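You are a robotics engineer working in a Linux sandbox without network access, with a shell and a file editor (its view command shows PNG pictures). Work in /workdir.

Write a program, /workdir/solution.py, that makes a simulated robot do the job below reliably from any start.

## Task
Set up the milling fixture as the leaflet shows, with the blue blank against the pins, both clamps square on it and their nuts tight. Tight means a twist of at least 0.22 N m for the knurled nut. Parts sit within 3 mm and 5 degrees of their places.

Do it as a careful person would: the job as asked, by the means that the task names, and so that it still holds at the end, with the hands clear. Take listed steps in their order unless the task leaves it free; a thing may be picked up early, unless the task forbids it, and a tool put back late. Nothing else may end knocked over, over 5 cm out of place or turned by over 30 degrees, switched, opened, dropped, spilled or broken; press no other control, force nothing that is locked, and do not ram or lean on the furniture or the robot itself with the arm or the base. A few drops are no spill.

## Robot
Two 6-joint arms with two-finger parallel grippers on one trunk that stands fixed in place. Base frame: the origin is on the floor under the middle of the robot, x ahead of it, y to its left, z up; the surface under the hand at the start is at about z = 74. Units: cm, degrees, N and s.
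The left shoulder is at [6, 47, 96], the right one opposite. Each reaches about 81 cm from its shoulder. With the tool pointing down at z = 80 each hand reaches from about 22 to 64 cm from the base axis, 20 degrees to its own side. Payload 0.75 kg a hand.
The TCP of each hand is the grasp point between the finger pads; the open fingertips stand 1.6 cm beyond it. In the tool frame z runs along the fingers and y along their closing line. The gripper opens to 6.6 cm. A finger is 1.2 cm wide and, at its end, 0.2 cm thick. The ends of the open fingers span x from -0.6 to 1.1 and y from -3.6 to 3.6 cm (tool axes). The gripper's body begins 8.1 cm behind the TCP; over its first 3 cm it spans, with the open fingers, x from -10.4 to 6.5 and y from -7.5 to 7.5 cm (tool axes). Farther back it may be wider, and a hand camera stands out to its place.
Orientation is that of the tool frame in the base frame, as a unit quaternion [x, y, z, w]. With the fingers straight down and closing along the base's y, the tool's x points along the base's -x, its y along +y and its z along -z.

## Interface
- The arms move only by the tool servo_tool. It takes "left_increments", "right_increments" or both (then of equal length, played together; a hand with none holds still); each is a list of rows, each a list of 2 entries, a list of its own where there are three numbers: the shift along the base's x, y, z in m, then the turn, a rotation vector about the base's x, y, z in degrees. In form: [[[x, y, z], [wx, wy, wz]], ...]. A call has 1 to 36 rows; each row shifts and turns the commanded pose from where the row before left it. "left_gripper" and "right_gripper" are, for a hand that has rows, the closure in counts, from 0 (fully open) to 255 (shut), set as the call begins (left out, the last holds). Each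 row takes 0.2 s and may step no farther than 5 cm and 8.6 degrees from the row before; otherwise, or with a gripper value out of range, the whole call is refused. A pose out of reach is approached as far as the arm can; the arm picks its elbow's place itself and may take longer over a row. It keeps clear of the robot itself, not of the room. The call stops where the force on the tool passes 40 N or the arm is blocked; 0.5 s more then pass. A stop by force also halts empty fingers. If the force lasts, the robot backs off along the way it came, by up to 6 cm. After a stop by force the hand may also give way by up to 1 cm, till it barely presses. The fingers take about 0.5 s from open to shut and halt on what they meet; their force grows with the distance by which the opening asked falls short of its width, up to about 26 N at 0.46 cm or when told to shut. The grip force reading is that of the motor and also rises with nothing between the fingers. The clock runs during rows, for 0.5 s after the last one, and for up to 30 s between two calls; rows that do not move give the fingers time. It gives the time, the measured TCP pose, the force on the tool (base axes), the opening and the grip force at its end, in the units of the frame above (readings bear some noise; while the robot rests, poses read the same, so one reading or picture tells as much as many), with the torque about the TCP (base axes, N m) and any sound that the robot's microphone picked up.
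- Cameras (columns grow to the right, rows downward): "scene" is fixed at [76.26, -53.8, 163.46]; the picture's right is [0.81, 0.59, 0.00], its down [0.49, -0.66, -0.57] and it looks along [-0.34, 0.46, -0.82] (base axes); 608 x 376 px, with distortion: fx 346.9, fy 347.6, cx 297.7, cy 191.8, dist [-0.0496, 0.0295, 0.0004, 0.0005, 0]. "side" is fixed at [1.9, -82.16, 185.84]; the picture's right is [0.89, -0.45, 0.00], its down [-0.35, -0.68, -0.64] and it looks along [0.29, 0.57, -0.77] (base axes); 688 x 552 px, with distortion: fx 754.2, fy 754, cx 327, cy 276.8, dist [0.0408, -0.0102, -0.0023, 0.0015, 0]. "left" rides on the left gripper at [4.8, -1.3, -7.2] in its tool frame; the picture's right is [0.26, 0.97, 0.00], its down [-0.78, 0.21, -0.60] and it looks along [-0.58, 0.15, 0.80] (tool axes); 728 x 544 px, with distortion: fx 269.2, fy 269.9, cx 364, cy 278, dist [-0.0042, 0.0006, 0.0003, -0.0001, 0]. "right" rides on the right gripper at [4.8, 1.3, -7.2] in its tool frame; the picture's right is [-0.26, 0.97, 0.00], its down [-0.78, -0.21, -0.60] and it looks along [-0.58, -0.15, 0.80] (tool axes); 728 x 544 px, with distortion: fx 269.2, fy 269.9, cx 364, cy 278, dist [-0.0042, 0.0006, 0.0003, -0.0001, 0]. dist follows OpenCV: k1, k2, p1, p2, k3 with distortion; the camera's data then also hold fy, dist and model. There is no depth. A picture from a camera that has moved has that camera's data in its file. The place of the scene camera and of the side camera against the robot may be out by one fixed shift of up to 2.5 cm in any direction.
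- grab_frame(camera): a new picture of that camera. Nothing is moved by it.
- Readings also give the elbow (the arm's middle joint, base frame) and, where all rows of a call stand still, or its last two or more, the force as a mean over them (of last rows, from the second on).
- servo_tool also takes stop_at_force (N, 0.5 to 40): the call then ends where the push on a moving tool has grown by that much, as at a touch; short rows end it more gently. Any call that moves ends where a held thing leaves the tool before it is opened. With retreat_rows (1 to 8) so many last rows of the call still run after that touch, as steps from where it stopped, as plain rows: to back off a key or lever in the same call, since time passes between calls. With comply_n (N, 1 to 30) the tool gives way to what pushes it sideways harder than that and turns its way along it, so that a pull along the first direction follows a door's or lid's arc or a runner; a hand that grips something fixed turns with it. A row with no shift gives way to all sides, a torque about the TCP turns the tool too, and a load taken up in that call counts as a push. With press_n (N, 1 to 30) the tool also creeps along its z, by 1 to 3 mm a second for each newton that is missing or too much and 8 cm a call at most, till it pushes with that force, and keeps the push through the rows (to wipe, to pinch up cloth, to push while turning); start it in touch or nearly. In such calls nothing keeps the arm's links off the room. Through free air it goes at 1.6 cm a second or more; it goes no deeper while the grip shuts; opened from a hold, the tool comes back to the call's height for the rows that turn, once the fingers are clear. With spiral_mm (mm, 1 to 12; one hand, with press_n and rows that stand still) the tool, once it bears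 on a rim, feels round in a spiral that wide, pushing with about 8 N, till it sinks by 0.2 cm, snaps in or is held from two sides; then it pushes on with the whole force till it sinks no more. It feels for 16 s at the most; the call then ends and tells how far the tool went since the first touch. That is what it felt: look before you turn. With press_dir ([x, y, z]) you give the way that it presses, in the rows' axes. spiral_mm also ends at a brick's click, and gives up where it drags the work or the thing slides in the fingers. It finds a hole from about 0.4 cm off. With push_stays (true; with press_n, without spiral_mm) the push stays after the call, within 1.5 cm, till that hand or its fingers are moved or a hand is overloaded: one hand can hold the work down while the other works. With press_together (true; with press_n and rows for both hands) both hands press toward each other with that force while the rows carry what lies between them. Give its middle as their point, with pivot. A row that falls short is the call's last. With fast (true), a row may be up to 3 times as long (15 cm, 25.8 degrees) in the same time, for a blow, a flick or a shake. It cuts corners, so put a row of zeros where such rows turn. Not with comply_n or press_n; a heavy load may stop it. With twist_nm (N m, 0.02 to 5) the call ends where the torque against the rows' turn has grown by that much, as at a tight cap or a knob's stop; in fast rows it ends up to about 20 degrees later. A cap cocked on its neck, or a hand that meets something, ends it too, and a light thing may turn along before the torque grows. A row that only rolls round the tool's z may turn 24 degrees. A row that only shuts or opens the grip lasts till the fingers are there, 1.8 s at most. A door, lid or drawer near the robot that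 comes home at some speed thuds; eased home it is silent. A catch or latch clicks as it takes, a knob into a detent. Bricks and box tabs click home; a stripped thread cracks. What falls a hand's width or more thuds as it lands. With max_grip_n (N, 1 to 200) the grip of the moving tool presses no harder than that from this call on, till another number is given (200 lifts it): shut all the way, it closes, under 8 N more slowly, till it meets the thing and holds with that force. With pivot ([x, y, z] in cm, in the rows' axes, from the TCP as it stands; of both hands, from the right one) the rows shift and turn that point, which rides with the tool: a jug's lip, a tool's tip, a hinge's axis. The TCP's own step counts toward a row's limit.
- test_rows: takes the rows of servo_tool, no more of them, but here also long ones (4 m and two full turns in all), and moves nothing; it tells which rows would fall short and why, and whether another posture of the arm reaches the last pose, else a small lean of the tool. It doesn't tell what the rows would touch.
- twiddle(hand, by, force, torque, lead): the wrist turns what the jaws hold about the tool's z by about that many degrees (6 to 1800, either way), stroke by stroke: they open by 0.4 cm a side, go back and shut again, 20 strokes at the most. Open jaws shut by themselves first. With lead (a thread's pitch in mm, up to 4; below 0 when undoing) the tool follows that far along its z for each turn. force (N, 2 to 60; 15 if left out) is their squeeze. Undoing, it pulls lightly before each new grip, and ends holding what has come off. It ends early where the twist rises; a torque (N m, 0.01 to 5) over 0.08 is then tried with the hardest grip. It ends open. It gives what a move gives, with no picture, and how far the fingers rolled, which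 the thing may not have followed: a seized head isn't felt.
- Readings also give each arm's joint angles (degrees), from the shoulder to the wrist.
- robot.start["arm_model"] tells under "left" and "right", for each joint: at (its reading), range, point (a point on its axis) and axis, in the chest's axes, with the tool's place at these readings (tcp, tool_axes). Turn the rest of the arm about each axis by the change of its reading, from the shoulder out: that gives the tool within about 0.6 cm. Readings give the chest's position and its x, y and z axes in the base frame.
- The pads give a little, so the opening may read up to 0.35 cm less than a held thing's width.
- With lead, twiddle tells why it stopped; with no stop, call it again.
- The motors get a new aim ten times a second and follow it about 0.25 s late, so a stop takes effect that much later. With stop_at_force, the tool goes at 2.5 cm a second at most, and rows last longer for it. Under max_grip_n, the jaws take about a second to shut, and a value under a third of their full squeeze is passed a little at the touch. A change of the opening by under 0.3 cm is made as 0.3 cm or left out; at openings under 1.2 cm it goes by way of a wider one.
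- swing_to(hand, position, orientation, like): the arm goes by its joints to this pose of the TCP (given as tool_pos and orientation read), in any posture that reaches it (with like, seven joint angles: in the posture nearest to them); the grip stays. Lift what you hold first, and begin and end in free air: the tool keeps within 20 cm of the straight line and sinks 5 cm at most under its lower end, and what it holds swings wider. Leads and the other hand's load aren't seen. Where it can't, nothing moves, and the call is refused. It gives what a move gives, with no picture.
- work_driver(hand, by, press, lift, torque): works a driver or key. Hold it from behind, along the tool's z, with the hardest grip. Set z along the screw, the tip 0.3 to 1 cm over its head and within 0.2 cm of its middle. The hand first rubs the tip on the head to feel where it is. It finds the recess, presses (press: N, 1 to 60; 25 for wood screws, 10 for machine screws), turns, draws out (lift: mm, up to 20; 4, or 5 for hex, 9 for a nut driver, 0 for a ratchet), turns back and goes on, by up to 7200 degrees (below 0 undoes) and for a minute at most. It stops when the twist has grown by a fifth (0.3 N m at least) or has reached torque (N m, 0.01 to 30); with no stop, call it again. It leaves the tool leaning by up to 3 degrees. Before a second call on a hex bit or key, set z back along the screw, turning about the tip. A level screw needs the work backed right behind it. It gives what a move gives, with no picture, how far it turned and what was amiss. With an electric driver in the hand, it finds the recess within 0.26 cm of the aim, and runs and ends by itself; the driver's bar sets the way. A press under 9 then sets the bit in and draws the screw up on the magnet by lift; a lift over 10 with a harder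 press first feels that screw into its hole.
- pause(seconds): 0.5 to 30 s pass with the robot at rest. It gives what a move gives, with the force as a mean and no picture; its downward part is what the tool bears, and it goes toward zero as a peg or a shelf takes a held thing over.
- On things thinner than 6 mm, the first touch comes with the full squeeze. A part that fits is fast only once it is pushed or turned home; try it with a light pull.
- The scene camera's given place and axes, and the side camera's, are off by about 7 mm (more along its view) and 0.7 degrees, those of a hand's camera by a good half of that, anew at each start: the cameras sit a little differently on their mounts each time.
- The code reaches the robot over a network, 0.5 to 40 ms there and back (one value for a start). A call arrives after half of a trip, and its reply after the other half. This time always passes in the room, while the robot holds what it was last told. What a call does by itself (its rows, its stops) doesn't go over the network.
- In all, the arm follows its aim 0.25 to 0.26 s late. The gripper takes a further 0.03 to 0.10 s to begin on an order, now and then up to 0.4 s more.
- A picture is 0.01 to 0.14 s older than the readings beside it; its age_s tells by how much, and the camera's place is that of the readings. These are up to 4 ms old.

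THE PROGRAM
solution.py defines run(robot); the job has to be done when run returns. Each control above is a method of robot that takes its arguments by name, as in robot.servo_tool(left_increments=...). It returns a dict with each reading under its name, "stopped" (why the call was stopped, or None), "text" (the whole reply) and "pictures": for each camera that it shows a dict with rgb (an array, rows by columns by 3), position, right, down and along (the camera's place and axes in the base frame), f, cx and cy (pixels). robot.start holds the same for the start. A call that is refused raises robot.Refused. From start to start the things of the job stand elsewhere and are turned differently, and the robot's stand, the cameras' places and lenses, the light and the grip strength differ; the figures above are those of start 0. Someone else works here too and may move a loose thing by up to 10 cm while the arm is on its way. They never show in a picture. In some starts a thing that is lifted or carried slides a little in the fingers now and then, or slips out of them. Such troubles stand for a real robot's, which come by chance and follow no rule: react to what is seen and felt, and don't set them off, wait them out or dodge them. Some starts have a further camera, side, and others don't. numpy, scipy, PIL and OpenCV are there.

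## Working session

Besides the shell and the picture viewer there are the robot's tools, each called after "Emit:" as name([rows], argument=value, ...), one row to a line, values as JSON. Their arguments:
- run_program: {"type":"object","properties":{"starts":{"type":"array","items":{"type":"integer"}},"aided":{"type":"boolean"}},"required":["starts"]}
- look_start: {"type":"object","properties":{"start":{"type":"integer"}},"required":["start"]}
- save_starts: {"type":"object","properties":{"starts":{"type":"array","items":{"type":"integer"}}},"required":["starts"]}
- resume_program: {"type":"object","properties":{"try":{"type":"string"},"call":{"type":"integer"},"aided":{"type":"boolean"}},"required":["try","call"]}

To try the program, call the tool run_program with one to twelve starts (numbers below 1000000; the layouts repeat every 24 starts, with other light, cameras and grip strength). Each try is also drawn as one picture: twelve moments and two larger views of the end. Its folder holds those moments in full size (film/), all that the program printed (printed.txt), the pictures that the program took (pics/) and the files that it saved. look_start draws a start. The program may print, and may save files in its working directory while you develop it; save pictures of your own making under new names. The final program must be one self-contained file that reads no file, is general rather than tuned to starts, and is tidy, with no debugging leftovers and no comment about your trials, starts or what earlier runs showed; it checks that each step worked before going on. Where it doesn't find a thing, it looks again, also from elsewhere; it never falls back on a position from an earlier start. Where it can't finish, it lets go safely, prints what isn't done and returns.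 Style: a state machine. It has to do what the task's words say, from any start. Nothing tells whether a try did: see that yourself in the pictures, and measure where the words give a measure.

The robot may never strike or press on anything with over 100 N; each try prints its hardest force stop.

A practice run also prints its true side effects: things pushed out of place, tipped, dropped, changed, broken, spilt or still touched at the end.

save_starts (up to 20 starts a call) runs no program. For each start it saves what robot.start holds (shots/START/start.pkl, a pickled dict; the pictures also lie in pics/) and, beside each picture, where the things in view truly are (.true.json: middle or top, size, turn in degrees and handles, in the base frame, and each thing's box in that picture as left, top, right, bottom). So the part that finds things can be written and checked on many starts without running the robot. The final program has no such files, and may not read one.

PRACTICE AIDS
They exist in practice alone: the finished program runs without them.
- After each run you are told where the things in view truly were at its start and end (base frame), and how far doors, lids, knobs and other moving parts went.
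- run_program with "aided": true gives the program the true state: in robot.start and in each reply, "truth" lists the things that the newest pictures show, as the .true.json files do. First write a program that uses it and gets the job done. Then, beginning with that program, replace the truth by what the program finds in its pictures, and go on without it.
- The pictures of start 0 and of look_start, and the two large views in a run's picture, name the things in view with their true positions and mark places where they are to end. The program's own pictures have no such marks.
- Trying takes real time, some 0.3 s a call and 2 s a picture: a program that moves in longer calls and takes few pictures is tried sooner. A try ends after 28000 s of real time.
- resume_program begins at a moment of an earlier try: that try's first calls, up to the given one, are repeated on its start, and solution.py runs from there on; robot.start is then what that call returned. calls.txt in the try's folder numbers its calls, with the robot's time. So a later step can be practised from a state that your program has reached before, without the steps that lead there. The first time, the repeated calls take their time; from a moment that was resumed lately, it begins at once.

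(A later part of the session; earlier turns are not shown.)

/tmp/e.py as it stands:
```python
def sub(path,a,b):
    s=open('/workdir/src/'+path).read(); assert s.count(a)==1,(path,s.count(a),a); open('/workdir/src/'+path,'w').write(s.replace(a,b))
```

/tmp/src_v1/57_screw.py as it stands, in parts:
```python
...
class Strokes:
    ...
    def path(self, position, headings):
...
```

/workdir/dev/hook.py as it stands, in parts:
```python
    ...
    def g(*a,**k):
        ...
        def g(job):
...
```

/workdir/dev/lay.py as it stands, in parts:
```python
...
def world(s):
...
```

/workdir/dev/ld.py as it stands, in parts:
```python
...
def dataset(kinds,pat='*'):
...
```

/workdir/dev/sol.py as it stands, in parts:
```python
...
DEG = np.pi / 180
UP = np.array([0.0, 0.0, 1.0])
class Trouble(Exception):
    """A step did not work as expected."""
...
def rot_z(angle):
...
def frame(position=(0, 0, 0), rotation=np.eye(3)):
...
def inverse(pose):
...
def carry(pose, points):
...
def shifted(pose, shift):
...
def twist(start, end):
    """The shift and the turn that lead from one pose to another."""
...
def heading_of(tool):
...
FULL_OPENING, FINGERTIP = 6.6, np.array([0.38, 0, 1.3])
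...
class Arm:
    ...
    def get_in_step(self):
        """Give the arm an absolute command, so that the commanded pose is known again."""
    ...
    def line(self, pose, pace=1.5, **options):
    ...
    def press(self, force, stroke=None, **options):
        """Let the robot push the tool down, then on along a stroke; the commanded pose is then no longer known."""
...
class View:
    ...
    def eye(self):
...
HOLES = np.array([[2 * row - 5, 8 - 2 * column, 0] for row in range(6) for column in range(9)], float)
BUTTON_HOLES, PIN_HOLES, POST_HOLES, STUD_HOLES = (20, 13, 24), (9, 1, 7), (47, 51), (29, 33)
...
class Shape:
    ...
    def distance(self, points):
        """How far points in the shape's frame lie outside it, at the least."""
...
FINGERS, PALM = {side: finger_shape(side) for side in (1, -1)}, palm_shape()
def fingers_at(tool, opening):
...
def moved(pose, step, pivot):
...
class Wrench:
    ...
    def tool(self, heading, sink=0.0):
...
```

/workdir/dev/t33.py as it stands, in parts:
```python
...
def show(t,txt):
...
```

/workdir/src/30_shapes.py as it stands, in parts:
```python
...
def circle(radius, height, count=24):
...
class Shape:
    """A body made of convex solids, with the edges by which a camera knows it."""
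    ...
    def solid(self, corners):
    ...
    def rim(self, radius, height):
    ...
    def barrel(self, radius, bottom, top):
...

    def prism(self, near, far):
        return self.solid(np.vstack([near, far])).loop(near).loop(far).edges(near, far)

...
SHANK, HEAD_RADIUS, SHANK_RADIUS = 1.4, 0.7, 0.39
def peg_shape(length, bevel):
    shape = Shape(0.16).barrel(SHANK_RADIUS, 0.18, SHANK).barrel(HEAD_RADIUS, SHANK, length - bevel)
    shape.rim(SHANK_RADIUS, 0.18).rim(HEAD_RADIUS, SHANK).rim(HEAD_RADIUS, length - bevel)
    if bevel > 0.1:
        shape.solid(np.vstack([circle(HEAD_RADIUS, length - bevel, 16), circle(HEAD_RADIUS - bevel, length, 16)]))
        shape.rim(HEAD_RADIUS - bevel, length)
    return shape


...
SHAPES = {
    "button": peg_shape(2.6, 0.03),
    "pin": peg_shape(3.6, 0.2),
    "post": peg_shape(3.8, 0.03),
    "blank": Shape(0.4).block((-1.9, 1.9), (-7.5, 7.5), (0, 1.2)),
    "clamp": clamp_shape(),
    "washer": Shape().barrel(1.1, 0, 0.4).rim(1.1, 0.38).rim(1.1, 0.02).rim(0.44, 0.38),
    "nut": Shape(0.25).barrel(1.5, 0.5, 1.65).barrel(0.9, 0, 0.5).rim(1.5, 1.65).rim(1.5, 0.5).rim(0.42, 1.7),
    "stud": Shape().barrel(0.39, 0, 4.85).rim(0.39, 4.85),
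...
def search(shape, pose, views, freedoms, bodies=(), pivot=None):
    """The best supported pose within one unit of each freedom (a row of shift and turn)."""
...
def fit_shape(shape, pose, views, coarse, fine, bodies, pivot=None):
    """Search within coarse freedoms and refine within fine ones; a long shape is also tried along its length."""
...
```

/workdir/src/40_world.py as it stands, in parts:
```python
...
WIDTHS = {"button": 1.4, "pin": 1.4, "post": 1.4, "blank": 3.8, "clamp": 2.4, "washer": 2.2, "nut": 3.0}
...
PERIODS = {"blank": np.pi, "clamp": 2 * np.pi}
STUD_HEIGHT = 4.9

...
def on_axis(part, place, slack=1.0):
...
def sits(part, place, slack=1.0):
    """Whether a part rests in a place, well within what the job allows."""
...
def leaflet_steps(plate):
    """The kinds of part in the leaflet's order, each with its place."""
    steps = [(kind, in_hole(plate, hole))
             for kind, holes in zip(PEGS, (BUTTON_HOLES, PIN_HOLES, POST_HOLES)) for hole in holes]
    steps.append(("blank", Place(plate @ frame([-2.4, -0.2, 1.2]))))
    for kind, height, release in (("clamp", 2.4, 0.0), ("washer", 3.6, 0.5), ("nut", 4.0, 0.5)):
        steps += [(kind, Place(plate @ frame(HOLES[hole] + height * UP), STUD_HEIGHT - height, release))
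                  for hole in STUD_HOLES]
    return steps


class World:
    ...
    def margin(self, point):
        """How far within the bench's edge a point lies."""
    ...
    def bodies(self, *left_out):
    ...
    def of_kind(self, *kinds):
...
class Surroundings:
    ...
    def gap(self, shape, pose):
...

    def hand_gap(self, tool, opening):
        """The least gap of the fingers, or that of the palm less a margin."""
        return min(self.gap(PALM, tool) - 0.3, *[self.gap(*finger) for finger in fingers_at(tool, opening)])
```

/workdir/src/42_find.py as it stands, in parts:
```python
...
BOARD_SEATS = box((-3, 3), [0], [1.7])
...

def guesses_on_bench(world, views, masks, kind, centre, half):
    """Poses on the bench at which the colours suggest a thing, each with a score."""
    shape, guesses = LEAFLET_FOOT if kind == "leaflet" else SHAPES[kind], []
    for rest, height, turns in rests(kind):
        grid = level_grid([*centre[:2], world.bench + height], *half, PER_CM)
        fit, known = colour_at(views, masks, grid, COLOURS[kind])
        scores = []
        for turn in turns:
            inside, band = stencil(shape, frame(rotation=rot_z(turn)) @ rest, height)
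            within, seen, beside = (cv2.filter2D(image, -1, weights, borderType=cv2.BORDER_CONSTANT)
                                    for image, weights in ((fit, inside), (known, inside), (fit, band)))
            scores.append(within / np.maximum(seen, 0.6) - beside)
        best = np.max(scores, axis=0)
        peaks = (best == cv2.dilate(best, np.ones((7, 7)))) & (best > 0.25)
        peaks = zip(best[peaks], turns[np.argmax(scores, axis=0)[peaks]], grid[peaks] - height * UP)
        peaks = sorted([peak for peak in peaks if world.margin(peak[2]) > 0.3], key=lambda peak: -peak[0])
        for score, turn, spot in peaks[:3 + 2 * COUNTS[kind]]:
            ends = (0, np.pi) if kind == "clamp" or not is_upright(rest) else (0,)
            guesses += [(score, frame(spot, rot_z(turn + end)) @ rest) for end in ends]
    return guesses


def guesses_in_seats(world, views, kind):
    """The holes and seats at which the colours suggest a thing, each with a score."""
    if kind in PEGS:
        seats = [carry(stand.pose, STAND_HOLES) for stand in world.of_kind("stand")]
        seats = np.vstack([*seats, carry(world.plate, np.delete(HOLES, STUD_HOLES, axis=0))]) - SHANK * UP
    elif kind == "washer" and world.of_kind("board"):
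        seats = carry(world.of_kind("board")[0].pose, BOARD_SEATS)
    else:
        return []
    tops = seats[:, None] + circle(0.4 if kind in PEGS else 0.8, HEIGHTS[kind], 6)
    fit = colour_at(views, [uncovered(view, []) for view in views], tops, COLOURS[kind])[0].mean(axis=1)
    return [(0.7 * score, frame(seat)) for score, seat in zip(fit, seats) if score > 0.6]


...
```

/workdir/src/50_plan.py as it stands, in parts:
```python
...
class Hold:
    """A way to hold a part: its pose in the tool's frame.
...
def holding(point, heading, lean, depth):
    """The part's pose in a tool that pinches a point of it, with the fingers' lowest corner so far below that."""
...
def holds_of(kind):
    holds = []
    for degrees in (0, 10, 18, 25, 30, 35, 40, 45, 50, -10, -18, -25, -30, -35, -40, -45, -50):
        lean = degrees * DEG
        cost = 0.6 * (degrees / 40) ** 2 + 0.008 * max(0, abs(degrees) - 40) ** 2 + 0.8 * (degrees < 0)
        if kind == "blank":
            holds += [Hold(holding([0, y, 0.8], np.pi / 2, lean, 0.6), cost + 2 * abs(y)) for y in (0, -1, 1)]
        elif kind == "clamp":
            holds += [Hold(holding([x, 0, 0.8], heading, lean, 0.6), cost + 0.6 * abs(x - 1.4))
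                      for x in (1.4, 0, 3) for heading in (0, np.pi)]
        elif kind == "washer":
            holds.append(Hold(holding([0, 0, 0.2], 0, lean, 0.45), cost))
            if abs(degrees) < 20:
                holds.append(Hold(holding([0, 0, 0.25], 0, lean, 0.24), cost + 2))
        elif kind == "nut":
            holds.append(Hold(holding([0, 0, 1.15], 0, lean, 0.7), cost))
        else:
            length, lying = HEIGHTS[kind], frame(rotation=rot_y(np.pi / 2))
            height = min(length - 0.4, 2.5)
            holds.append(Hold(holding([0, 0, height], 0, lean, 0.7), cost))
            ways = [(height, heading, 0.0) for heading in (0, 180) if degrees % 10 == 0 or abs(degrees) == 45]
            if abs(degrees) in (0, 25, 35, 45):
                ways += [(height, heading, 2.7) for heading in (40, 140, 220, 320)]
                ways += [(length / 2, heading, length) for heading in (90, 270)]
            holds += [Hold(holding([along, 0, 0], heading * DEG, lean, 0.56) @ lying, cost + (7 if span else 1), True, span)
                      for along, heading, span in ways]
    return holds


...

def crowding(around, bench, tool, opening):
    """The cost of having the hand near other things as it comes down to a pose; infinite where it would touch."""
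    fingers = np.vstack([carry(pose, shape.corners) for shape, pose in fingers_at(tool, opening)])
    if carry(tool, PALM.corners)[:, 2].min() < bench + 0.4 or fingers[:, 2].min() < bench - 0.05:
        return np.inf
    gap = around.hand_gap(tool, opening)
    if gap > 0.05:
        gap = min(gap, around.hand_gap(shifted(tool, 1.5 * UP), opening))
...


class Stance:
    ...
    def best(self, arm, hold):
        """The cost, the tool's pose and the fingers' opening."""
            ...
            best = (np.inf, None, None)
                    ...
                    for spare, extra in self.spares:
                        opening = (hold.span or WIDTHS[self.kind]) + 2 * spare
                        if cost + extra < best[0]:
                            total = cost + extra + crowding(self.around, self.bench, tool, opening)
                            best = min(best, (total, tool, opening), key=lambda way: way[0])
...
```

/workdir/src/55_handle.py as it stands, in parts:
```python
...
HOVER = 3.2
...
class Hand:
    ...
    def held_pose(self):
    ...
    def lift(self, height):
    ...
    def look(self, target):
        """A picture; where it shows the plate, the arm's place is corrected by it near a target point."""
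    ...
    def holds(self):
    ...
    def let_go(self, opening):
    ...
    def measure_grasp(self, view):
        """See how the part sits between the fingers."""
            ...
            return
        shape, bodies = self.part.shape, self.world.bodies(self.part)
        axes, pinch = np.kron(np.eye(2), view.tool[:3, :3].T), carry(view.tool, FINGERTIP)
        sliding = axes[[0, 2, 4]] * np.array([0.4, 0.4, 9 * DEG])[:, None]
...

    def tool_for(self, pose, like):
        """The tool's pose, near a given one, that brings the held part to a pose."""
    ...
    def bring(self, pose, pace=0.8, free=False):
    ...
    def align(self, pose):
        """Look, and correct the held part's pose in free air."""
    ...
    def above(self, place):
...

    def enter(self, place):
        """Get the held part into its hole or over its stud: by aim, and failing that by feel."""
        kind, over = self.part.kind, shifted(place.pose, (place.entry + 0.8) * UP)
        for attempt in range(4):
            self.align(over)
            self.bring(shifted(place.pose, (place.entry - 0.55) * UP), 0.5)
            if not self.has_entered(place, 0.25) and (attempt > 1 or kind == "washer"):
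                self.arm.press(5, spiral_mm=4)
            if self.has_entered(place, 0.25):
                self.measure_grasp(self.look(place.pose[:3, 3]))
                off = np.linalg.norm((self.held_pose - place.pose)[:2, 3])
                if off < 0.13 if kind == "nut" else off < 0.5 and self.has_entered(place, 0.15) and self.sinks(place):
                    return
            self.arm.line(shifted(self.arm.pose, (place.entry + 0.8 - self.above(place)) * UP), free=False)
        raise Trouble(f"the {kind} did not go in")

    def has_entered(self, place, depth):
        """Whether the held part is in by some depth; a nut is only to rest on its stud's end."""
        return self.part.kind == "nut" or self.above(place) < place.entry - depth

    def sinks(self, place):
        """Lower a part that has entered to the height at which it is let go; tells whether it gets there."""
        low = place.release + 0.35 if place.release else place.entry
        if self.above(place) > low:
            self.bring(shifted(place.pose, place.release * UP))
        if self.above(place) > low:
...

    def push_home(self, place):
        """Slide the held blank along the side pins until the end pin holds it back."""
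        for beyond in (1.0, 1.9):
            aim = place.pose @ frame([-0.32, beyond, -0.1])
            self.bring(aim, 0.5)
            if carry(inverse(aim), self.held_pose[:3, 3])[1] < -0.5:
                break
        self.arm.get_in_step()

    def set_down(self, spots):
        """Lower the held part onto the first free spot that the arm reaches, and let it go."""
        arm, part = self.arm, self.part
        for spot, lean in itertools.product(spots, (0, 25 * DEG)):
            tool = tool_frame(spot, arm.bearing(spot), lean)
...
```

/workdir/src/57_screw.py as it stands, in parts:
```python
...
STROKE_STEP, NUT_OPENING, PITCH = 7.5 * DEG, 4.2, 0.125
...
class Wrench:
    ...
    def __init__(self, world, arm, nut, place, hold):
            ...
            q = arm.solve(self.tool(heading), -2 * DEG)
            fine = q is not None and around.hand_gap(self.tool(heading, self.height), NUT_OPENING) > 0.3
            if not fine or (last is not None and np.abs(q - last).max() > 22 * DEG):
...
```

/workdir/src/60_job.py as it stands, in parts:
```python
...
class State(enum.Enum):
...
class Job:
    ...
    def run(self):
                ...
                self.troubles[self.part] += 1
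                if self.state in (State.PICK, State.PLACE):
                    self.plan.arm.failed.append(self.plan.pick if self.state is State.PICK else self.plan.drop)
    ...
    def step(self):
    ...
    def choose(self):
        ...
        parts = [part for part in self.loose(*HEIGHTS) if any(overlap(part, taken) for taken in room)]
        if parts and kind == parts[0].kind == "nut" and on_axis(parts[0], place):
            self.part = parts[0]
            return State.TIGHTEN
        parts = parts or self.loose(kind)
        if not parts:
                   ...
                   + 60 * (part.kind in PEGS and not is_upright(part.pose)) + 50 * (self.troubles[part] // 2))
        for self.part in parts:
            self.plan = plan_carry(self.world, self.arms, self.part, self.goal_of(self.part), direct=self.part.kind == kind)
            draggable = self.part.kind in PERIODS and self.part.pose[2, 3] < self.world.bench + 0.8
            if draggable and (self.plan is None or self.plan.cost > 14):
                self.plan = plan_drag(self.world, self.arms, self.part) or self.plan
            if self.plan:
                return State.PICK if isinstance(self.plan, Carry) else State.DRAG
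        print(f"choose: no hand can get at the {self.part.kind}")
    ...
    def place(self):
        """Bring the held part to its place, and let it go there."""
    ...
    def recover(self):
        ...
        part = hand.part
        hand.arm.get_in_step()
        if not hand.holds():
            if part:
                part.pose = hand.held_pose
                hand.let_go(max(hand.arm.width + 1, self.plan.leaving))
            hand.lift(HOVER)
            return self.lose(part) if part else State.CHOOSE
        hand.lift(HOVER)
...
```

```bash
cd /workdir; python3 - <<'EOF'
exec(open('/tmp/e.py').read())
sub('30_shapes.py','''    shape = Shape(0.16).barrel(SHANK_RADIUS, 0.18, SHANK).barrel(HEAD_RADIUS, SHANK, length - bevel)
    shape.rim(SHANK_RADIUS, 0.18).rim(HEAD_RADIUS, SHANK).rim(HEAD_RADIUS, length - bevel)
    if bevel > 0.1:
        shape.solid(np.vstack([circle(HEAD_RADIUS, length - bevel, 16), circle(HEAD_RADIUS - bevel, length, 16)]))
        shape.rim(HEAD_RADIUS - bevel, length)
    return shape
''','''    tip, neck = 0.12, SHANK + 0.04
    shape = Shape(0.16).barrel(SHANK_RADIUS, tip, neck).barrel(HEAD_RADIUS, neck, length - bevel)
    return shape.rim(SHANK_RADIUS, tip).rim(HEAD_RADIUS, neck).cap(HEAD_RADIUS, length, bevel)
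''')
sub('30_shapes.py','''    def prism(self, near, far):''','''    def cap(self, radius, top, bevel):
        """The chamfered end of a barrel."""
        self.solid(np.vstack([circle(radius, top - bevel, 16), circle(radius - bevel, top, 16)]))
        return self.rim(radius - bevel, top)

    def prism(self, near, far):''')
sub('30_shapes.py','peg_shape(2.6, 0.03)','peg_shape(2.6, 0.06)')
sub('30_shapes.py','peg_shape(3.8, 0.03)','peg_shape(3.8, 0.06)')
EOF
bash dev/build.sh dev/rec.py dev/t.py dev/hook.py
cat > dev/t44.py <<'EOF'
import sys; sys.path.insert(0,'/workdir/dev')
from ld import *
kind=sys.argv[1]
D=[d for d in dataset([kind]) if not (d['run'][-2:]=='46' and d['n']>400)]
def nut(b,R=1.5,low=.5,hole=.42,outer=0,foot=0):
    s=Shape(0.25).barrel(R,low,1.7-b).barrel(.9,0,low).rim(R,low).rim(hole,1.7).cap(R,1.7,b)
    if outer: s.rim(R,1.7-b)
    if foot: s.rim(.9,foot)
    return s
def washer(b,hole=.44,low=.02):
    return Shape().barrel(1.1,0,.4-b).rim(1.1,low).rim(hole,.4).cap(1.1,.4,b)
for par in sys.argv[2].split(';'):
    sh=eval(par); R=[]
    for d in D:
        v=d['views'][0]; axes,pinch=np.kron(np.eye(2),v.tool[:3,:3].T),carry(v.tool,FINGERTIP)
        sl=axes[[0,2,4]]*np.array([.2,.2,4*DEG])[:,None]; se=axes*np.array([.3,.06,.3,DEG,5*DEG,DEG])[:,None]
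        P,s=fit_shape(sh,v.tool@d['grasp'],[v],sl,se,d['B'],pinch); g=inverse(v.tool)@P
        lean=abs(float(d['head'].split('] ')[2].split()[1][1:]))
        R.append([lean,s,*(10*(carry(g@inverse(d['grasp']),FINGERTIP)-FINGERTIP)[[0,2]]),twist(d['grasp'],g)[4]/DEG])
    R=np.array(R); R=R[R[:,1]>.3]; lo=R[:,0]<15
    print(par,'lean<15',lo.sum(),np.median(R[lo,1:],0),'sd',R[lo,2:].std(0),' rest',(~lo).sum(),np.median(R[~lo,1:],0),'sd',R[~lo,2:].std(0),flush=True)
EOF
python3 dev/t44.py nut "SHAPES['nut'];nut(.06);nut(.1);nut(.14);nut(.1,outer=1);nut(.1,1.48);nut(.1,1.5,.58);nut(.1,1.48,.58);nut(.1,1.48,.58,.38);nut(.1,1.48,.58,.46);nut(.1,1.48,.58,foot=.03)" > /tmp/o1 & python3 dev/t44.py washer "SHAPES['washer'];washer(.02);washer(.04);washer(.06);washer(.04,.42);washer(.04,.47);washer(.04,.44,.05)"; wait; cat /tmp/o1
```

```text
SHAPES['washer'] lean<15 7 [ 0.63  0.2   0.14 -2.18] sd [0.93 0.77 1.38]  rest 16 [ 0.65 -0.78  0.14  0.48] sd [0.6  1.34 0.64]
washer(.02) lean<15 7 [ 0.63  0.17  0.47 -3.77] sd [0.75 0.65 0.39]  rest 15 [ 0.63 -0.82  0.73  0.02] sd [0.65 1.39 0.6 ]
washer(.04) lean<15 7 [ 0.59  0.5  -0.29 -4.52] sd [0.84 0.63 1.32]  rest 15 [ 0.62 -0.64  0.27 -0.26] sd [0.68 1.33 0.62]
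washer(.06) lean<15 7 [ 0.53  0.99 -1.12 -2.7 ] sd [0.93 0.84 1.56]  rest 15 [ 0.61 -0.32 -0.5  -0.7 ] sd [0.63 1.31 0.58]
washer(.04,.42) lean<15 7 [ 0.61  0.51 -0.36 -4.91] sd [0.8  0.72 0.42]  rest 15 [ 0.61 -0.57  0.23 -0.24] sd [0.69 1.33 0.59]
washer(.04,.47) lean<15 7 [ 0.54  0.63 -0.6  -1.38] sd [0.93 0.82 1.47]  rest 15 [ 0.63 -0.59  0.16 -0.2 ] sd [0.67 1.28 0.64]
washer(.04,.44,.05) lean<15 7 [ 0.6   0.56 -0.32 -4.37] sd [0.78 0.67 1.07]  rest 15 [ 0.63 -0.28  0.1  -0.36] sd [0.67 1.35 0.52]
SHAPES['nut'] lean<15 7 [ 0.59 -0.67 -0.36 -3.51] sd [0.71 0.89 0.72]  rest 15 [ 0.54 -0.24 -0.86  0.77] sd [1.02 1.56 2.11]
nut(.06) lean<15 7 [ 0.58 -0.16 -1.25 -1.61] sd [0.59 0.72 0.9 ]  rest 15 [ 0.59  0.1  -0.88 -0.43] sd [1.13 1.73 2.11]
nut(.1) lean<15 7 [ 0.57  0.2  -2.45 -3.76] sd [0.58 0.75 0.59]  rest 15 [ 0.56  0.36 -0.85 -1.69] sd [1.22 1.82 1.88]
nut(.14) lean<15 7 [ 0.5   0.55 -3.29 -5.98] sd [0.59 0.82 0.44]  rest 15 [ 0.51  0.09 -0.59 -2.72] sd [1.18 1.79 2.27]
nut(.1,outer=1) lean<15 7 [ 0.56 -0.02 -1.78 -3.49] sd [0.62 0.77 0.4 ]  rest 15 [ 0.46  0.04 -1.08 -1.86] sd [1.1  1.61 2.2 ]
nut(.1,1.48) lean<15 7 [ 0.56  0.53 -3.09 -4.64] sd [0.61 0.76 0.57]  rest 15 [ 0.55  0.51 -1.47 -1.95] sd [1.22 1.81 1.92]
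nut(.1,1.5,.58) lean<15 7 [ 0.58  0.45 -2.53 -3.23] sd [0.51 0.68 0.55]  rest 15 [ 0.62  1.04 -2.4  -1.01] sd [1.05 1.61 1.87]
nut(.1,1.48,.58) lean<15 7 [ 0.58  0.92 -3.35 -3.5 ] sd [0.52 0.69 0.39]  rest 14 [ 0.62  1.29 -2.92 -1.31] sd [0.66 1.66 0.62]
nut(.1,1.48,.58,.38) lean<15 7 [ 0.56  0.99 -3.67 -3.12] sd [0.6  0.85 1.09]  rest 14 [ 0.6   1.33 -2.97 -1.35] sd [0.68 1.69 0.69]
nut(.1,1.48,.58,.46) lean<15 7 [ 0.57  0.9  -3.33 -2.97] sd [0.52 0.68 0.4 ]  rest 14 [ 0.61  1.24 -2.99 -1.3 ] sd [0.67 1.66 0.51]
nut(.1,1.48,.58,foot=.03) lean<15 7 [ 0.58  0.92 -3.35 -3.5 ] sd [0.52 0.69 0.39]  rest 14 [ 0.62  1.36 -3.04 -1.14] sd [0.68 1.66 0.66]
```

```bash
cd /workdir; python3 dev/t44.py nut "nut(.04,1.5,.55);nut(.06,1.5,.55);nut(.06,1.5,.58);nut(.06,1.5,.62);nut(.06,1.5,.58,.48);nut(.06,1.52,.58)" > /tmp/o1 & python3 dev/t44.py washer "washer(.02,.47,.04);washer(.02,.5,.04);washer(.03,.47,.06);washer(.01,.47,.02)"; wait; cat /tmp/o1
```

```text
washer(.02,.47,.04) lean<15 7 [ 0.6   0.43  0.35 -3.37] sd [0.92 0.81 2.1 ]  rest 15 [ 0.64 -0.7   0.54  0.12] sd [0.66 1.41 0.6 ]
washer(.02,.5,.04) lean<15 7 [ 0.57  0.32 -0.12 -0.61] sd [0.76 0.59 1.9 ]  rest 15 [ 0.62 -0.57  0.33  0.24] sd [0.63 1.36 0.6 ]
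washer(.03,.47,.06) lean<15 7 [ 0.57  0.57 -0.36 -1.53] sd [0.87 0.7  1.33]  rest 15 [ 0.62 -0.42  0.14 -0.19] sd [0.64 1.39 0.57]
washer(.01,.47,.02) lean<15 7 [ 0.61  0.27  0.63 -2.97] sd [0.9  0.67 1.37]  rest 15 [ 0.63 -1.    1.15  0.31] sd [0.66 1.41 0.57]
nut(.04,1.5,.55) lean<15 7 [ 0.59 -0.15 -1.05 -0.56] sd [0.59 0.76 1.74]  rest 15 [ 0.63  0.48 -1.13  0.  ] sd [1.02 1.6  1.83]
nut(.06,1.5,.55) lean<15 7 [ 0.58  0.06 -1.48 -1.16] sd [0.58 0.72 0.99]  rest 15 [ 0.63  0.67 -1.44 -0.24] sd [1.01 1.58 2.02]
nut(.06,1.5,.58) lean<15 7 [ 0.58  0.17 -1.59 -0.95] sd [0.58 0.72 1.03]  rest 15 [ 0.65  0.95 -1.95 -0.11] sd [1.05 1.65 1.29]
nut(.06,1.5,.62) lean<15 7 [ 0.58  0.34 -1.74 -0.7 ] sd [0.57 0.72 0.97]  rest 15 [ 0.65  1.26 -2.33  0.06] sd [1.   1.64 1.26]
nut(.06,1.5,.58,.48) lean<15 7 [ 0.6   0.16 -1.55 -0.48] sd [0.55 0.75 0.64]  rest 15 [ 0.65  0.95 -2.19 -0.04] sd [1.01 1.62 1.7 ]
nut(.06,1.52,.58) lean<15 7 [ 0.58 -0.3  -0.83 -0.3 ] sd [0.59 0.77 0.99]  rest 15 [ 0.65  0.51 -1.31  0.02] sd [0.99 1.55 1.87]
```

```bash
cd /workdir; python3 - <<'EOF'
exec(open('/tmp/e.py').read())
sub('30_shapes.py','''Shape(0.25).barrel(1.5, 0.5, 1.65).barrel(0.9, 0, 0.5).rim(1.5, 1.65).rim(1.5, 0.5).rim(0.42, 1.7),''','''Shape(0.25).barrel(0.9, 0, 0.58).barrel(1.51, 0.58, 1.64).cap(1.51, 1.7, 0.06).rim(1.51, 0.58).rim(0.48, 1.7),''')
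EOF
bash dev/build.sh dev/rec.py dev/t.py dev/hook.py; (python3 dev/ds.py 030_start{44..51} & python3 dev/ds.py 026_start{36..43}; wait) >/dev/null
cat > dev/t45.py <<'EOF'
import sys; sys.path.insert(0,'/workdir/dev')
from ld import *
for kind in sys.argv[1:]:
    D=[d for d in dataset([kind]) if not (d['run'][-2:]=='46' and d['n']>400) and not (d['run'][-2:]=='49' and 300<d['n']<570)]; sh=SHAPES[kind]; R=[]
    for d in D:
        v=d['views'][0]; axes,pinch=np.kron(np.eye(2),v.tool[:3,:3].T),carry(v.tool,FINGERTIP); out=[]
        se=axes*np.array([.3,.06,.3,DEG,5*DEG,DEG])[:,None]
        for span in ([.15,.15,2*DEG],[.4,.4,9*DEG],[1.2,1.2,27*DEG]):
            sl=axes[[0,2,4]]*np.array(span)[:,None]; start=v.tool@d['grasp']
            if span[0]>1: start=search(sh,start,[v],sl,d['B'],pinch); sl=sl/3
            P,s=fit_shape(sh,start,[v],sl,se,d['B'],pinch); g=inverse(v.tool)@P
            dv=v.tool[:3,:3]@(carry(g@inverse(d['grasp']),FINGERTIP)-FINGERTIP); fw=rot_z(heading_of(v.tool))[:,0]
            out.append([s,10*dv@fw,10*dv[2],twist(d['grasp'],g)[4]/DEG])
        out=np.array(out); R.append(out[0])
        if out[1:,0].max()>out[0,0]+.025 or np.abs(out[0,1:]).max()>3.5: print(' ',kind,d['run'][-2:],d['n'],d['head'].split('] ')[2][:9],*out.round(2))
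    R=np.array(R); m=np.median(R,0); print(kind,len(R),'median',m,'mad',1.48*np.median(np.abs(R-m),0),'min support',np.sort(R[:,0])[:5],flush=True)
EOF
python3 dev/t45.py button pin post > /tmp/o1 & python3 dev/t45.py blank clamp washer nut; wait; cat /tmp/o1
```

```text
blank 22 median [ 0.91  0.38  0.29 -0.  ] mad [0.02 0.39 0.25 0.23] min support [0.75 0.78 0.82 0.86 0.88]
clamp 36 median [ 0.72  0.24  0.16 -0.13] mad [0.04 0.58 0.35 0.26] min support [0.56 0.57 0.62 0.66 0.67]
  washer 48 284 h45 l0 dr [ 0.62 -0.38  0.17 -0.23] [ 0.69 -0.18 -0.   -2.44] [ 0.67 -0.13 -0.14 -1.89]
washer 24 median [0.65 0.15 0.12 0.15] mad [0.03 0.86 0.71 0.9 ] min support [0.57 0.59 0.61 0.62 0.62]
  nut 47 423 h-45 l18  [ 0.63 -0.62  0.28 -0.57] [ 0.67 -0.78  0.39  0.19] [ 0.67 -0.78  0.39  0.19]
nut 25 median [ 0.61  0.22  0.08 -0.08] mad [0.07 0.77 0.53 0.46] min support [0.54 0.55 0.55 0.55 0.57]
  button 45 102 h-0 l0 dr [ 0.42 -0.83  0.14  2.98] [ 0.4  -0.53 -0.28  2.39] [  0.51  -1.62 -18.02 -17.41]
  button 46 104 h3 l40 dr [0.42 0.11 1.04 0.27] [ 0.42 -0.03  0.67  0.24] [ 0.55  5.92 -8.78 14.82]
button 48 median [ 0.56  0.18  0.18 -0.12] mad [0.09 0.69 0.84 0.28] min support [0.42 0.42 0.42 0.42 0.44]
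  pin 44 157 h-75 l30  [ 0.06 -0.22 -0.86  0.02] [ 0.48 -1.25 -5.7  -0.4 ] [ 0.46 -1.27 -6.01  1.8 ]
  pin 46 127 h-45 l10  [ 0.21  0.34 -0.68  5.04] [ 0.3  -1.67 -6.67  4.26] [  0.45   0.47 -11.67   1.8 ]
pin 43 median [ 0.53  0.34 -0.57  0.48] mad [0.08 0.68 0.85 0.32] min support [0.06 0.21 0.39 0.4  0.43]
  post 48 212 h60 l0 dr [ 0.17  1.21 -0.9   2.02] [ 0.18 -0.85 -3.7  12.77] [  0.56  -0.14 -15.29  -3.15]
post 29 median [ 0.7   0.26  0.41 -0.01] mad [0.09 0.86 0.8  0.47] min support [0.17 0.48 0.55 0.55 0.57]
```

```bash
cd /workdir; python3 - <<'EOF'
exec(open('/tmp/e.py').read())
s=open('src/55_handle.py').read()
a=s.index('        shape, bodies = self.part.shape, self.world.bodies(self.part)\n'); b=s.index('    def tool_for')
s=s[:a]+'''        before = view.tool @ self.grasp
        pose, support = fit_held(self.part.shape, before, view, self.world.bodies(self.part))
        if support < 0.28:
            raise Trouble(f"the {self.part.kind} is not seen between the fingers")
        self.grasp = inverse(view.tool) @ pose
        if np.linalg.norm(twist(before, pose)[3:]) > 12 * DEG:
            raise Trouble(f"the {self.part.kind} has turned in the fingers")

'''+s[b:]
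a=s.index('    def enter(self'); b=s.index('    def sinks(self')
s=s[:a]+'''    def enter(self, place):
        """Get the held part into its hole or over its stud: by aim, and failing that by feel."""
        kind, over = self.part.kind, place.entry + 0.8
        for attempt in range(4):
            self.align(shifted(place.pose, over * UP))
            self.bring(shifted(place.pose, (place.entry - 0.55) * UP), 0.5)
            if kind == "nut":
                self.measure_grasp(self.look(place.pose[:3, 3]))
                if self.has_entered(place, -0.08, 0.16 + 0.08 * attempt):
                    return
            else:
                if not self.has_entered(place, 0.25) and (attempt > 1 or kind == "washer"):
                    self.arm.press(5, spiral_mm=4)
                if self.has_entered(place, 0.25):
                    self.measure_grasp(self.look(place.pose[:3, 3]))
                    if self.has_entered(place, 0.15, 0.5) and self.sinks(place):
                        return
            self.arm.line(shifted(self.arm.pose, (over - self.above(place)) * UP), free=False)
        raise Trouble(f"the {kind} did not go in")

    def has_entered(self, place, depth, aside=np.inf):
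        """Whether the held part is in by some depth, and no more than so far aside."""
        return self.above(place) < place.entry - depth and np.linalg.norm((self.held_pose - place.pose)[:2, 3]) < aside

'''+s[b:]
a=s.index('    def push_home(self'); b=s.index('    def set_down(self')
s=s[:a]+'''    def push_home(self, place):
        """Press the held blank against the side pins, and slide it along them until the end pin holds it back."""
        aim = np.array([-0.7, -0.5, -0.1])
        for _ in range(5):
            self.bring(place.pose @ frame(aim), 0.5)
            at = carry(inverse(place.pose), self.held_pose[:3, 3])
            off_side, off_end = at[0] > 0.05 and aim[0] > -1.6, aim[1] - at[1] < 0.5 or at[1] < -0.25
            if not off_side and not off_end:
                break
            aim += [-0.5 * off_side, (1.5 if aim[1] < 0 else 0.6) * (off_end and aim[1] < 1.8), 0]
        self.arm.get_in_step()

'''+s[b:]
open('src/55_handle.py','w').write(s)
sub('42_find.py','''def guesses_on_bench(''','''def fit_held(shape, pose, view, bodies):
    """Fit a part between the fingers; the farther it would have slid or turned, the clearer that has to show."""
    axes, pinch = np.kron(np.eye(2), view.tool[:3, :3].T), carry(view.tool, FINGERTIP)
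    sliding = axes[[0, 2, 4]] * np.array([0.4, 0.4, 9 * DEG])[:, None]
    seating = axes * np.array([0.3, 0.06, 0.3, 1 * DEG, 5 * DEG, 1 * DEG])[:, None]

    def fit(start, span, doubt):
        found, support = fit_shape(shape, start, [view], span * sliding, seating, bodies, pinch)
        return support - doubt - (shape.distance(carry(inverse(found), pinch)) > 0.5), found, support

    fits = [fit(pose, 0.3, 0.0), fit(pose, 1, 0.04)]
    if max(support for *_, support in fits) < 0.38:
        for turn in np.arange(-80, 81, 20) * DEG:
            start = search(shape, moved(pose, turn * axes[4], pinch), [view], sliding * [[4], [4], [1]], bodies, pinch)
            fits.append(fit(start, 1, 0.15 if turn else 0.1))
    return max(fits, key=lambda fit: fit[0])[1:]


def guesses_on_bench(''')
sub('42_find.py','''    elif kind == "washer" and world.of_kind("board"):
        seats = carry(world.of_kind("board")[0].pose, BOARD_SEATS)
    else:''','''    elif kind == "washer":
        seats = [carry(board.pose, BOARD_SEATS) for board in world.of_kind("board")]
        seats = np.vstack([*seats, carry(world.plate, HOLES[list(STUD_HOLES)] + WASHER_SEAT * UP)])
    elif kind == "nut":
        seats = np.vstack([carry(world.plate, HOLES[list(STUD_HOLES)] + (NUT_SEAT + ride) * UP) for ride in (0.1, 0.7)])
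    else:''')
sub('40_world.py','STUD_HEIGHT = 4.9','CLAMP_SEAT, WASHER_SEAT, NUT_SEAT, STUD_HEIGHT = 2.4, 3.6, 4.0, 4.9')
sub('40_world.py','(("clamp", 2.4, 0.0), ("washer", 3.6, 0.5), ("nut", 4.0, 0.5))','(("clamp", CLAMP_SEAT, 0.0), ("washer", WASHER_SEAT, 0.5), ("nut", NUT_SEAT, 0.5))')
sub('40_world.py','''    def hand_gap(self, tool, opening):
        """The least gap of the fingers, or that of the palm less a margin."""
        return min(self.gap(PALM, tool) - 0.3, *[self.gap(*finger) for finger in fingers_at(tool, opening)])''','''    def hand_gap(self, tool, *openings):
        """The least gap of the fingers at some openings, or that of the palm less a margin."""
        fingers = [finger for opening in openings for finger in fingers_at(tool, opening)]
        return min(self.gap(PALM, tool) - 0.3, *[self.gap(*finger) for finger in fingers])''')
sub('50_plan.py','''def crowding(around, bench, tool, opening):''','''def crowding(around, bench, tool, opening, closed=0.0):''')
sub('50_plan.py','''    gap = around.hand_gap(tool, opening)
''','''    gap = around.hand_gap(tool, opening, closed)
''')
sub('50_plan.py','''                        opening = (hold.span or WIDTHS[self.kind]) + 2 * spare
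                        if cost + extra < best[0]:
                            total = cost + extra + crowding(self.around, self.bench, tool, opening)''','''                        opening = (hold.span or WIDTHS[self.kind]) + 2 * spare
                        if cost + extra < best[0]:
                            total = cost + extra + crowding(self.around, self.bench, tool, opening, WIDTHS[self.kind] - 0.15)''')
sub('50_plan.py','''holds.append(Hold(holding([0, 0, height], 0, lean, 0.7), cost))''','''shank_hidden = degrees < 15
            holds.append(Hold(holding([0, 0, height], 0, lean, 0.7), cost + 0.5 * shank_hidden))''')
sub('57_screw.py','around.hand_gap(self.tool(heading, self.height), NUT_OPENING)','around.hand_gap(self.tool(heading, self.height), NUT_OPENING, WIDTHS["nut"])')
sub('60_job.py','''                if self.state in (State.PICK, State.PLACE):''','''                if self.state in (State.PICK, State.PLACE, State.CHECK) and isinstance(self.plan, Carry):''')
sub('60_job.py','''        if parts and kind == parts[0].kind == "nut" and on_axis(parts[0], place):
            self.part = parts[0]
            return State.TIGHTEN
''','''        for self.part in parts:
            if kind == self.part.kind == "nut" and on_axis(self.part, place):
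                return State.TIGHTEN
            if kind == self.part.kind and sits(self.part, place):
                self.seated.append(self.part)
                return State.CHOOSE
''')
sub('60_job.py','''        hand.arm.get_in_step()
        if not hand.holds():''','''        hand.arm.get_in_step()
        if part and part.kind == "nut" and hand.has_entered(self.step[1], -0.08, 0.35):
            self.left_in = self.step[1]
            hand.let_go(NUT_OPENING)
            hand.lift(HOVER)
            return State.CHECK
        if not hand.holds():''')
EOF
bash dev/build.sh dev/rec.py dev/t.py dev/hook.py; grep -n "fit_shape\|fits" dev/hook.py
```

```text
42:    wrapfn(None,'fit_shape',lambda r,b,*a,**k:LAST.update(support=r[1],fits=LAST.get('fits',[])[-3:]+[r[1]]))
52:        b=h.grasp; LAST['fits']=[]
55:            t=twist(b,h.grasp); s=(LAST['fits'] or [0])[0]; log(' held',f'{s:.2f}',mm(carry(h.grasp@inverse(b),FINGERTIP)-FINGERTIP),(t[3:]/DEG).round(1),'trim',mm(h.arm.trim),'w',h.arm.width,[round(float(x),2) for x in LAST['fits'][1:]] or '')
```

```bash
cd /workdir; ls; ls dev src; wc -l src/*; cat dev/hook.py; cat dev/build.sh
```

```text
__pycache__
dev
pics
runs
shots
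solution.py
src
start0
dev:
an.py
base.py
build.sh
cal.pkl
cal.py
cl.py
dry.py
ds.py
geo.py
hook.py
ins.py
l00.png
l03.png
l20.png
l23.png
lag.py
lag2.py
lag3.py
lay.py
lay2.py
ld.py
m.png
m2.png
mock.py
mont.py
rec.py
sheet.py
sol.py
summ.py
summ2.py
t.py
t1.py
t10.py
t11.py
t12.py
t13.py
t14.py
t15.py
t16.py
t2.py
t3.py
t30.py
t31.py
t32.py
t33.py
t34.py
t35.py
t36.py
t37.py
t38.py
t39.py
t4.py
t40.py
t41.py
t42.py
t43.py
t44.py
t45.py
t5.py
t6.py
t7.py
t8.py
t9.py
vis.py
w
x1.py
x2.py
x3.py
x30.py
x31.py
x4.py
x5.py
x6.py
x7.py
x8.py

src:
00_head.py
10_arm.py
20_plate.py
30_shapes.py
40_world.py
42_find.py
45_scout.py
50_plan.py
55_handle.py
57_screw.py
60_job.py
   105 src/00_head.py
   268 src/10_arm.py
   225 src/20_plate.py
   303 src/30_shapes.py
   111 src/40_world.py
   233 src/42_find.py
    57 src/45_scout.py
   258 src/50_plan.py
   193 src/55_handle.py
    79 src/57_screw.py
   365 src/60_job.py
  2197 total

# ---- development only: logging hooks
def desc(T):
    return f"{T[:3,3].round(2)} h{np.arctan2(-T[0,1],T[1,1])/DEG:.0f} l{np.arctan2(-T[2,0],-T[2,2])/DEG:.0f}"
def wrapfn(owner,name,after=None,before=None):
    f=getattr(owner,name) if owner else globals()[name]
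    def g(*a,**k):
        b=before(*a,**k) if before else None
        r=f(*a,**k)
        if after: after(r,b,*a,**k)
        return r
    setattr(owner,name,g) if owner else globals().__setitem__(name,g)
LAST={}
def hook():
    def st(name):
        f=getattr(Job,name)
        def g(job):
            try:
                if name in('choose','thread','tighten','recover','search','inspect'): save(job)
            except Exception as e: log('SAVE FAILED',e)
            t0=time.process_time()
            try: r=f(job)
            except Trouble as e: log('!!! TROUBLE',name,e); raise
            if name=='choose' and r is State.PICK: p=job.plan; log('=====',len(job.seated),job.part.kind,job.part.middle,p.arm.side,f'cost {p.cost:.1f} open {p.opening:.1f}/{p.leaving:.1f}','pick',desc(p.pick),'drop',desc(p.drop),'' if p.place is job.step[1] else 'RELAY',f'cpu {time.process_time()-t0:.0f}')
            elif name=='choose' and r is State.DRAG: p=job.plan; log('===== DRAG',job.part.kind,job.part.middle,p.arm.side,p.cost,desc(p.start),p.stroke)
            elif name in('survey','search'): log(name,'->',r.name,job.world.plate[:3,3],[(t.kind,*t.middle.round(1).tolist()) for t in job.world.things[3:] if t not in job.seated and (name=='survey' or t.kind==job.step[0])])
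            elif name in('recover','finish','drag','tighten','inspect') or r is State.SEARCH: log(name,'->',r.name)
            return r
        setattr(Job,name,g)
    for s in State:
        if s.name!='DONE': st(s.name.lower())
    wrapfn(Arm,'look',lambda v,b,a:(setattr(v,'n',REC.n),LAST.update(view=v)))
    def la(r,b,job,part):
        v=LAST['view']; s=LAST['support']; t=twist(b,part.pose); log(' see',job.state.name,part.kind,f'{s:.2f}',mm(t[:3]),f'{t[5]/DEG:.1f}','trim',mm(job.hand.arm.trim))
        draw(v,[(part.shape,part.pose)],part.middle,half=70 if part.shape.radius<3 else 200,scale=2.9 if part.shape.radius<3 else 1.015,text=f'{job.state.name} {s:.2f}')
    wrapfn(Job,'look_again',la,lambda job,part:part.pose)
    def fp(r,b,part,place,views,bodies):
        t=twist(place.pose,part.pose); log(' see',f'PLACED{len(views)}',part.kind,f'{r:.2f}',mm(t[:3]),f'{t[5]/DEG:.1f}')
        for v in views[:2]: draw(v,[(part.shape,part.pose)],part.middle,half=70 if part.shape.radius<3 else 200,scale=2.9 if part.shape.radius<3 else 1.015,text=f'placed {r:.2f}')
    wrapfn(None,'fit_placed',fp); wrapfn(None,'fit_cocked',fp)
    wrapfn(None,'find_on_top',lambda r,b,w,v,k,base:log(' NOTE on top',base.kind,[t.middle for t in r],f'cpu {time.process_time()-b:.0f}'),lambda *a:time.process_time())
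    wrapfn(None,'fit_shape',lambda r,b,*a,**k:LAST.update(support=r[1],fits=LAST.get('fits',[])[-3:]+[r[1]]))
    def tn(r,b,w,h,sink=0,**k):
        if k or sink: log(' turn',w.arm.side,f'{b/DEG:.0f}>{h/DEG:.0f} at {w.heading/DEG:.0f} height {w.height:.2f}',w.arm.torque,w.arm.width,mm(((w.arm.pose@w.hold)[:3,3]-w.seat)@w.arm.pose[:3,:3])[:2],'' if r else w.arm.link.reading['stopped'][:60])
    wrapfn(Wrench,'turn',tn,lambda w,*a,**k:w.heading)
    wrapfn(Wrench,'short_stroke',lambda r,b,w,h:log(' short',r,w.arm.width,w.arm.link.reading[w.arm.side+'_gripper_force']))
    wrapfn(Wrench,'pull_up',lambda r,b,w:log(' NOTE pulled up',float(r),desc(w.arm.pose),'arc',len(w.headings)*7.5))
    wrapfn(Hand,'push_home',lambda r,b,h,p:log(' NOTE pushed home',mm((h.held_pose-p.pose)[:3,3])))
    wrapfn(Hand,'set_down',lambda r,b,h,s:log(' NOTE set down',desc(h.arm.pose)))
    f=Hand.measure_grasp
    def mg(h,v):
        b=h.grasp; LAST['fits']=[]
        try: f(h,v)
        finally:
            t=twist(b,h.grasp); s=(LAST['fits'] or [0])[0]; log(' held',f'{s:.2f}',mm(carry(h.grasp@inverse(b),FINGERTIP)-FINGERTIP),(t[3:]/DEG).round(1),'trim',mm(h.arm.trim),'w',h.arm.width,[round(float(x),2) for x in LAST['fits'][1:]] or '')
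            sh=h.part.shape; draw(v,[(sh,v.tool@h.grasp)],carry(v.tool,FINGERTIP),half=70 if sh.radius<3 else 200,scale=2.9 if sh.radius<3 else 1.015,text=f'held {s:.2f}')
    Hand.measure_grasp=mg
    def off(h,pose): return mm((h.held_pose-pose)[:3,3]),(twist(h.tool_for(pose,h.arm.pose),h.arm.pose)[3:]/DEG).round(1),'F',np.array(h.arm.link.reading[h.arm.side+'_force'])
    wrapfn(Hand,'align',lambda r,b,h,p:log(' aligned',*off(h,p)))
    wrapfn(Hand,'bring',lambda r,b,h,p,*a,**k:log(' brought',*off(h,p)))
    wrapfn(Hand,'enter',lambda r,b,h,p:log(' entered',*off(h,p.pose)))
    wrapfn(Hand,'take',lambda r,b,h,p,t,sp:log(' took'+(' NOTE rough' if sp else ''),mm((carry(h.arm.pose,FINGERTIP)-carry(t,FINGERTIP))@t[:3,:3]),'w',h.arm.width))
    wrapfn(Hand,'travel',lambda r,b,h,g,**k:log(' at',mm((h.arm.pose-g)[:3,3])) if np.abs((h.arm.pose-g)[:3,3]).max()>.35 else 0)
    wrapfn(Arm,'press',lambda r,b,a,*x,**k:log(' press',mm((a.pose-b)[:3,3]),a.link.reading['stopped'][:60] if a.link.reading['stopped'] else None),lambda a,*x,**k:a.pose)
def go(job):
    globals()['print']=lambda *a:(log('PRINT',*a),a[0].startswith('not done') and not LAST.get('told') and (LAST.update(told=1),builtins.print(*a)))
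    try: job.run()
    except Exception as e: log(traceback.format_exc()); builtins.print('CRASH',repr(e)[:100])
def run(robot):
    global REC
    REC=Rec(robot); hook(); go(Job(REC))
#!/bin/bash
# build.sh extra...  -> solution.py
cd /workdir; cat src/*.py "$@" > solution.py; cat src/*.py dev/rec.py dev/t.py > dev/sol.py; python3 -m py_compile solution.py
```

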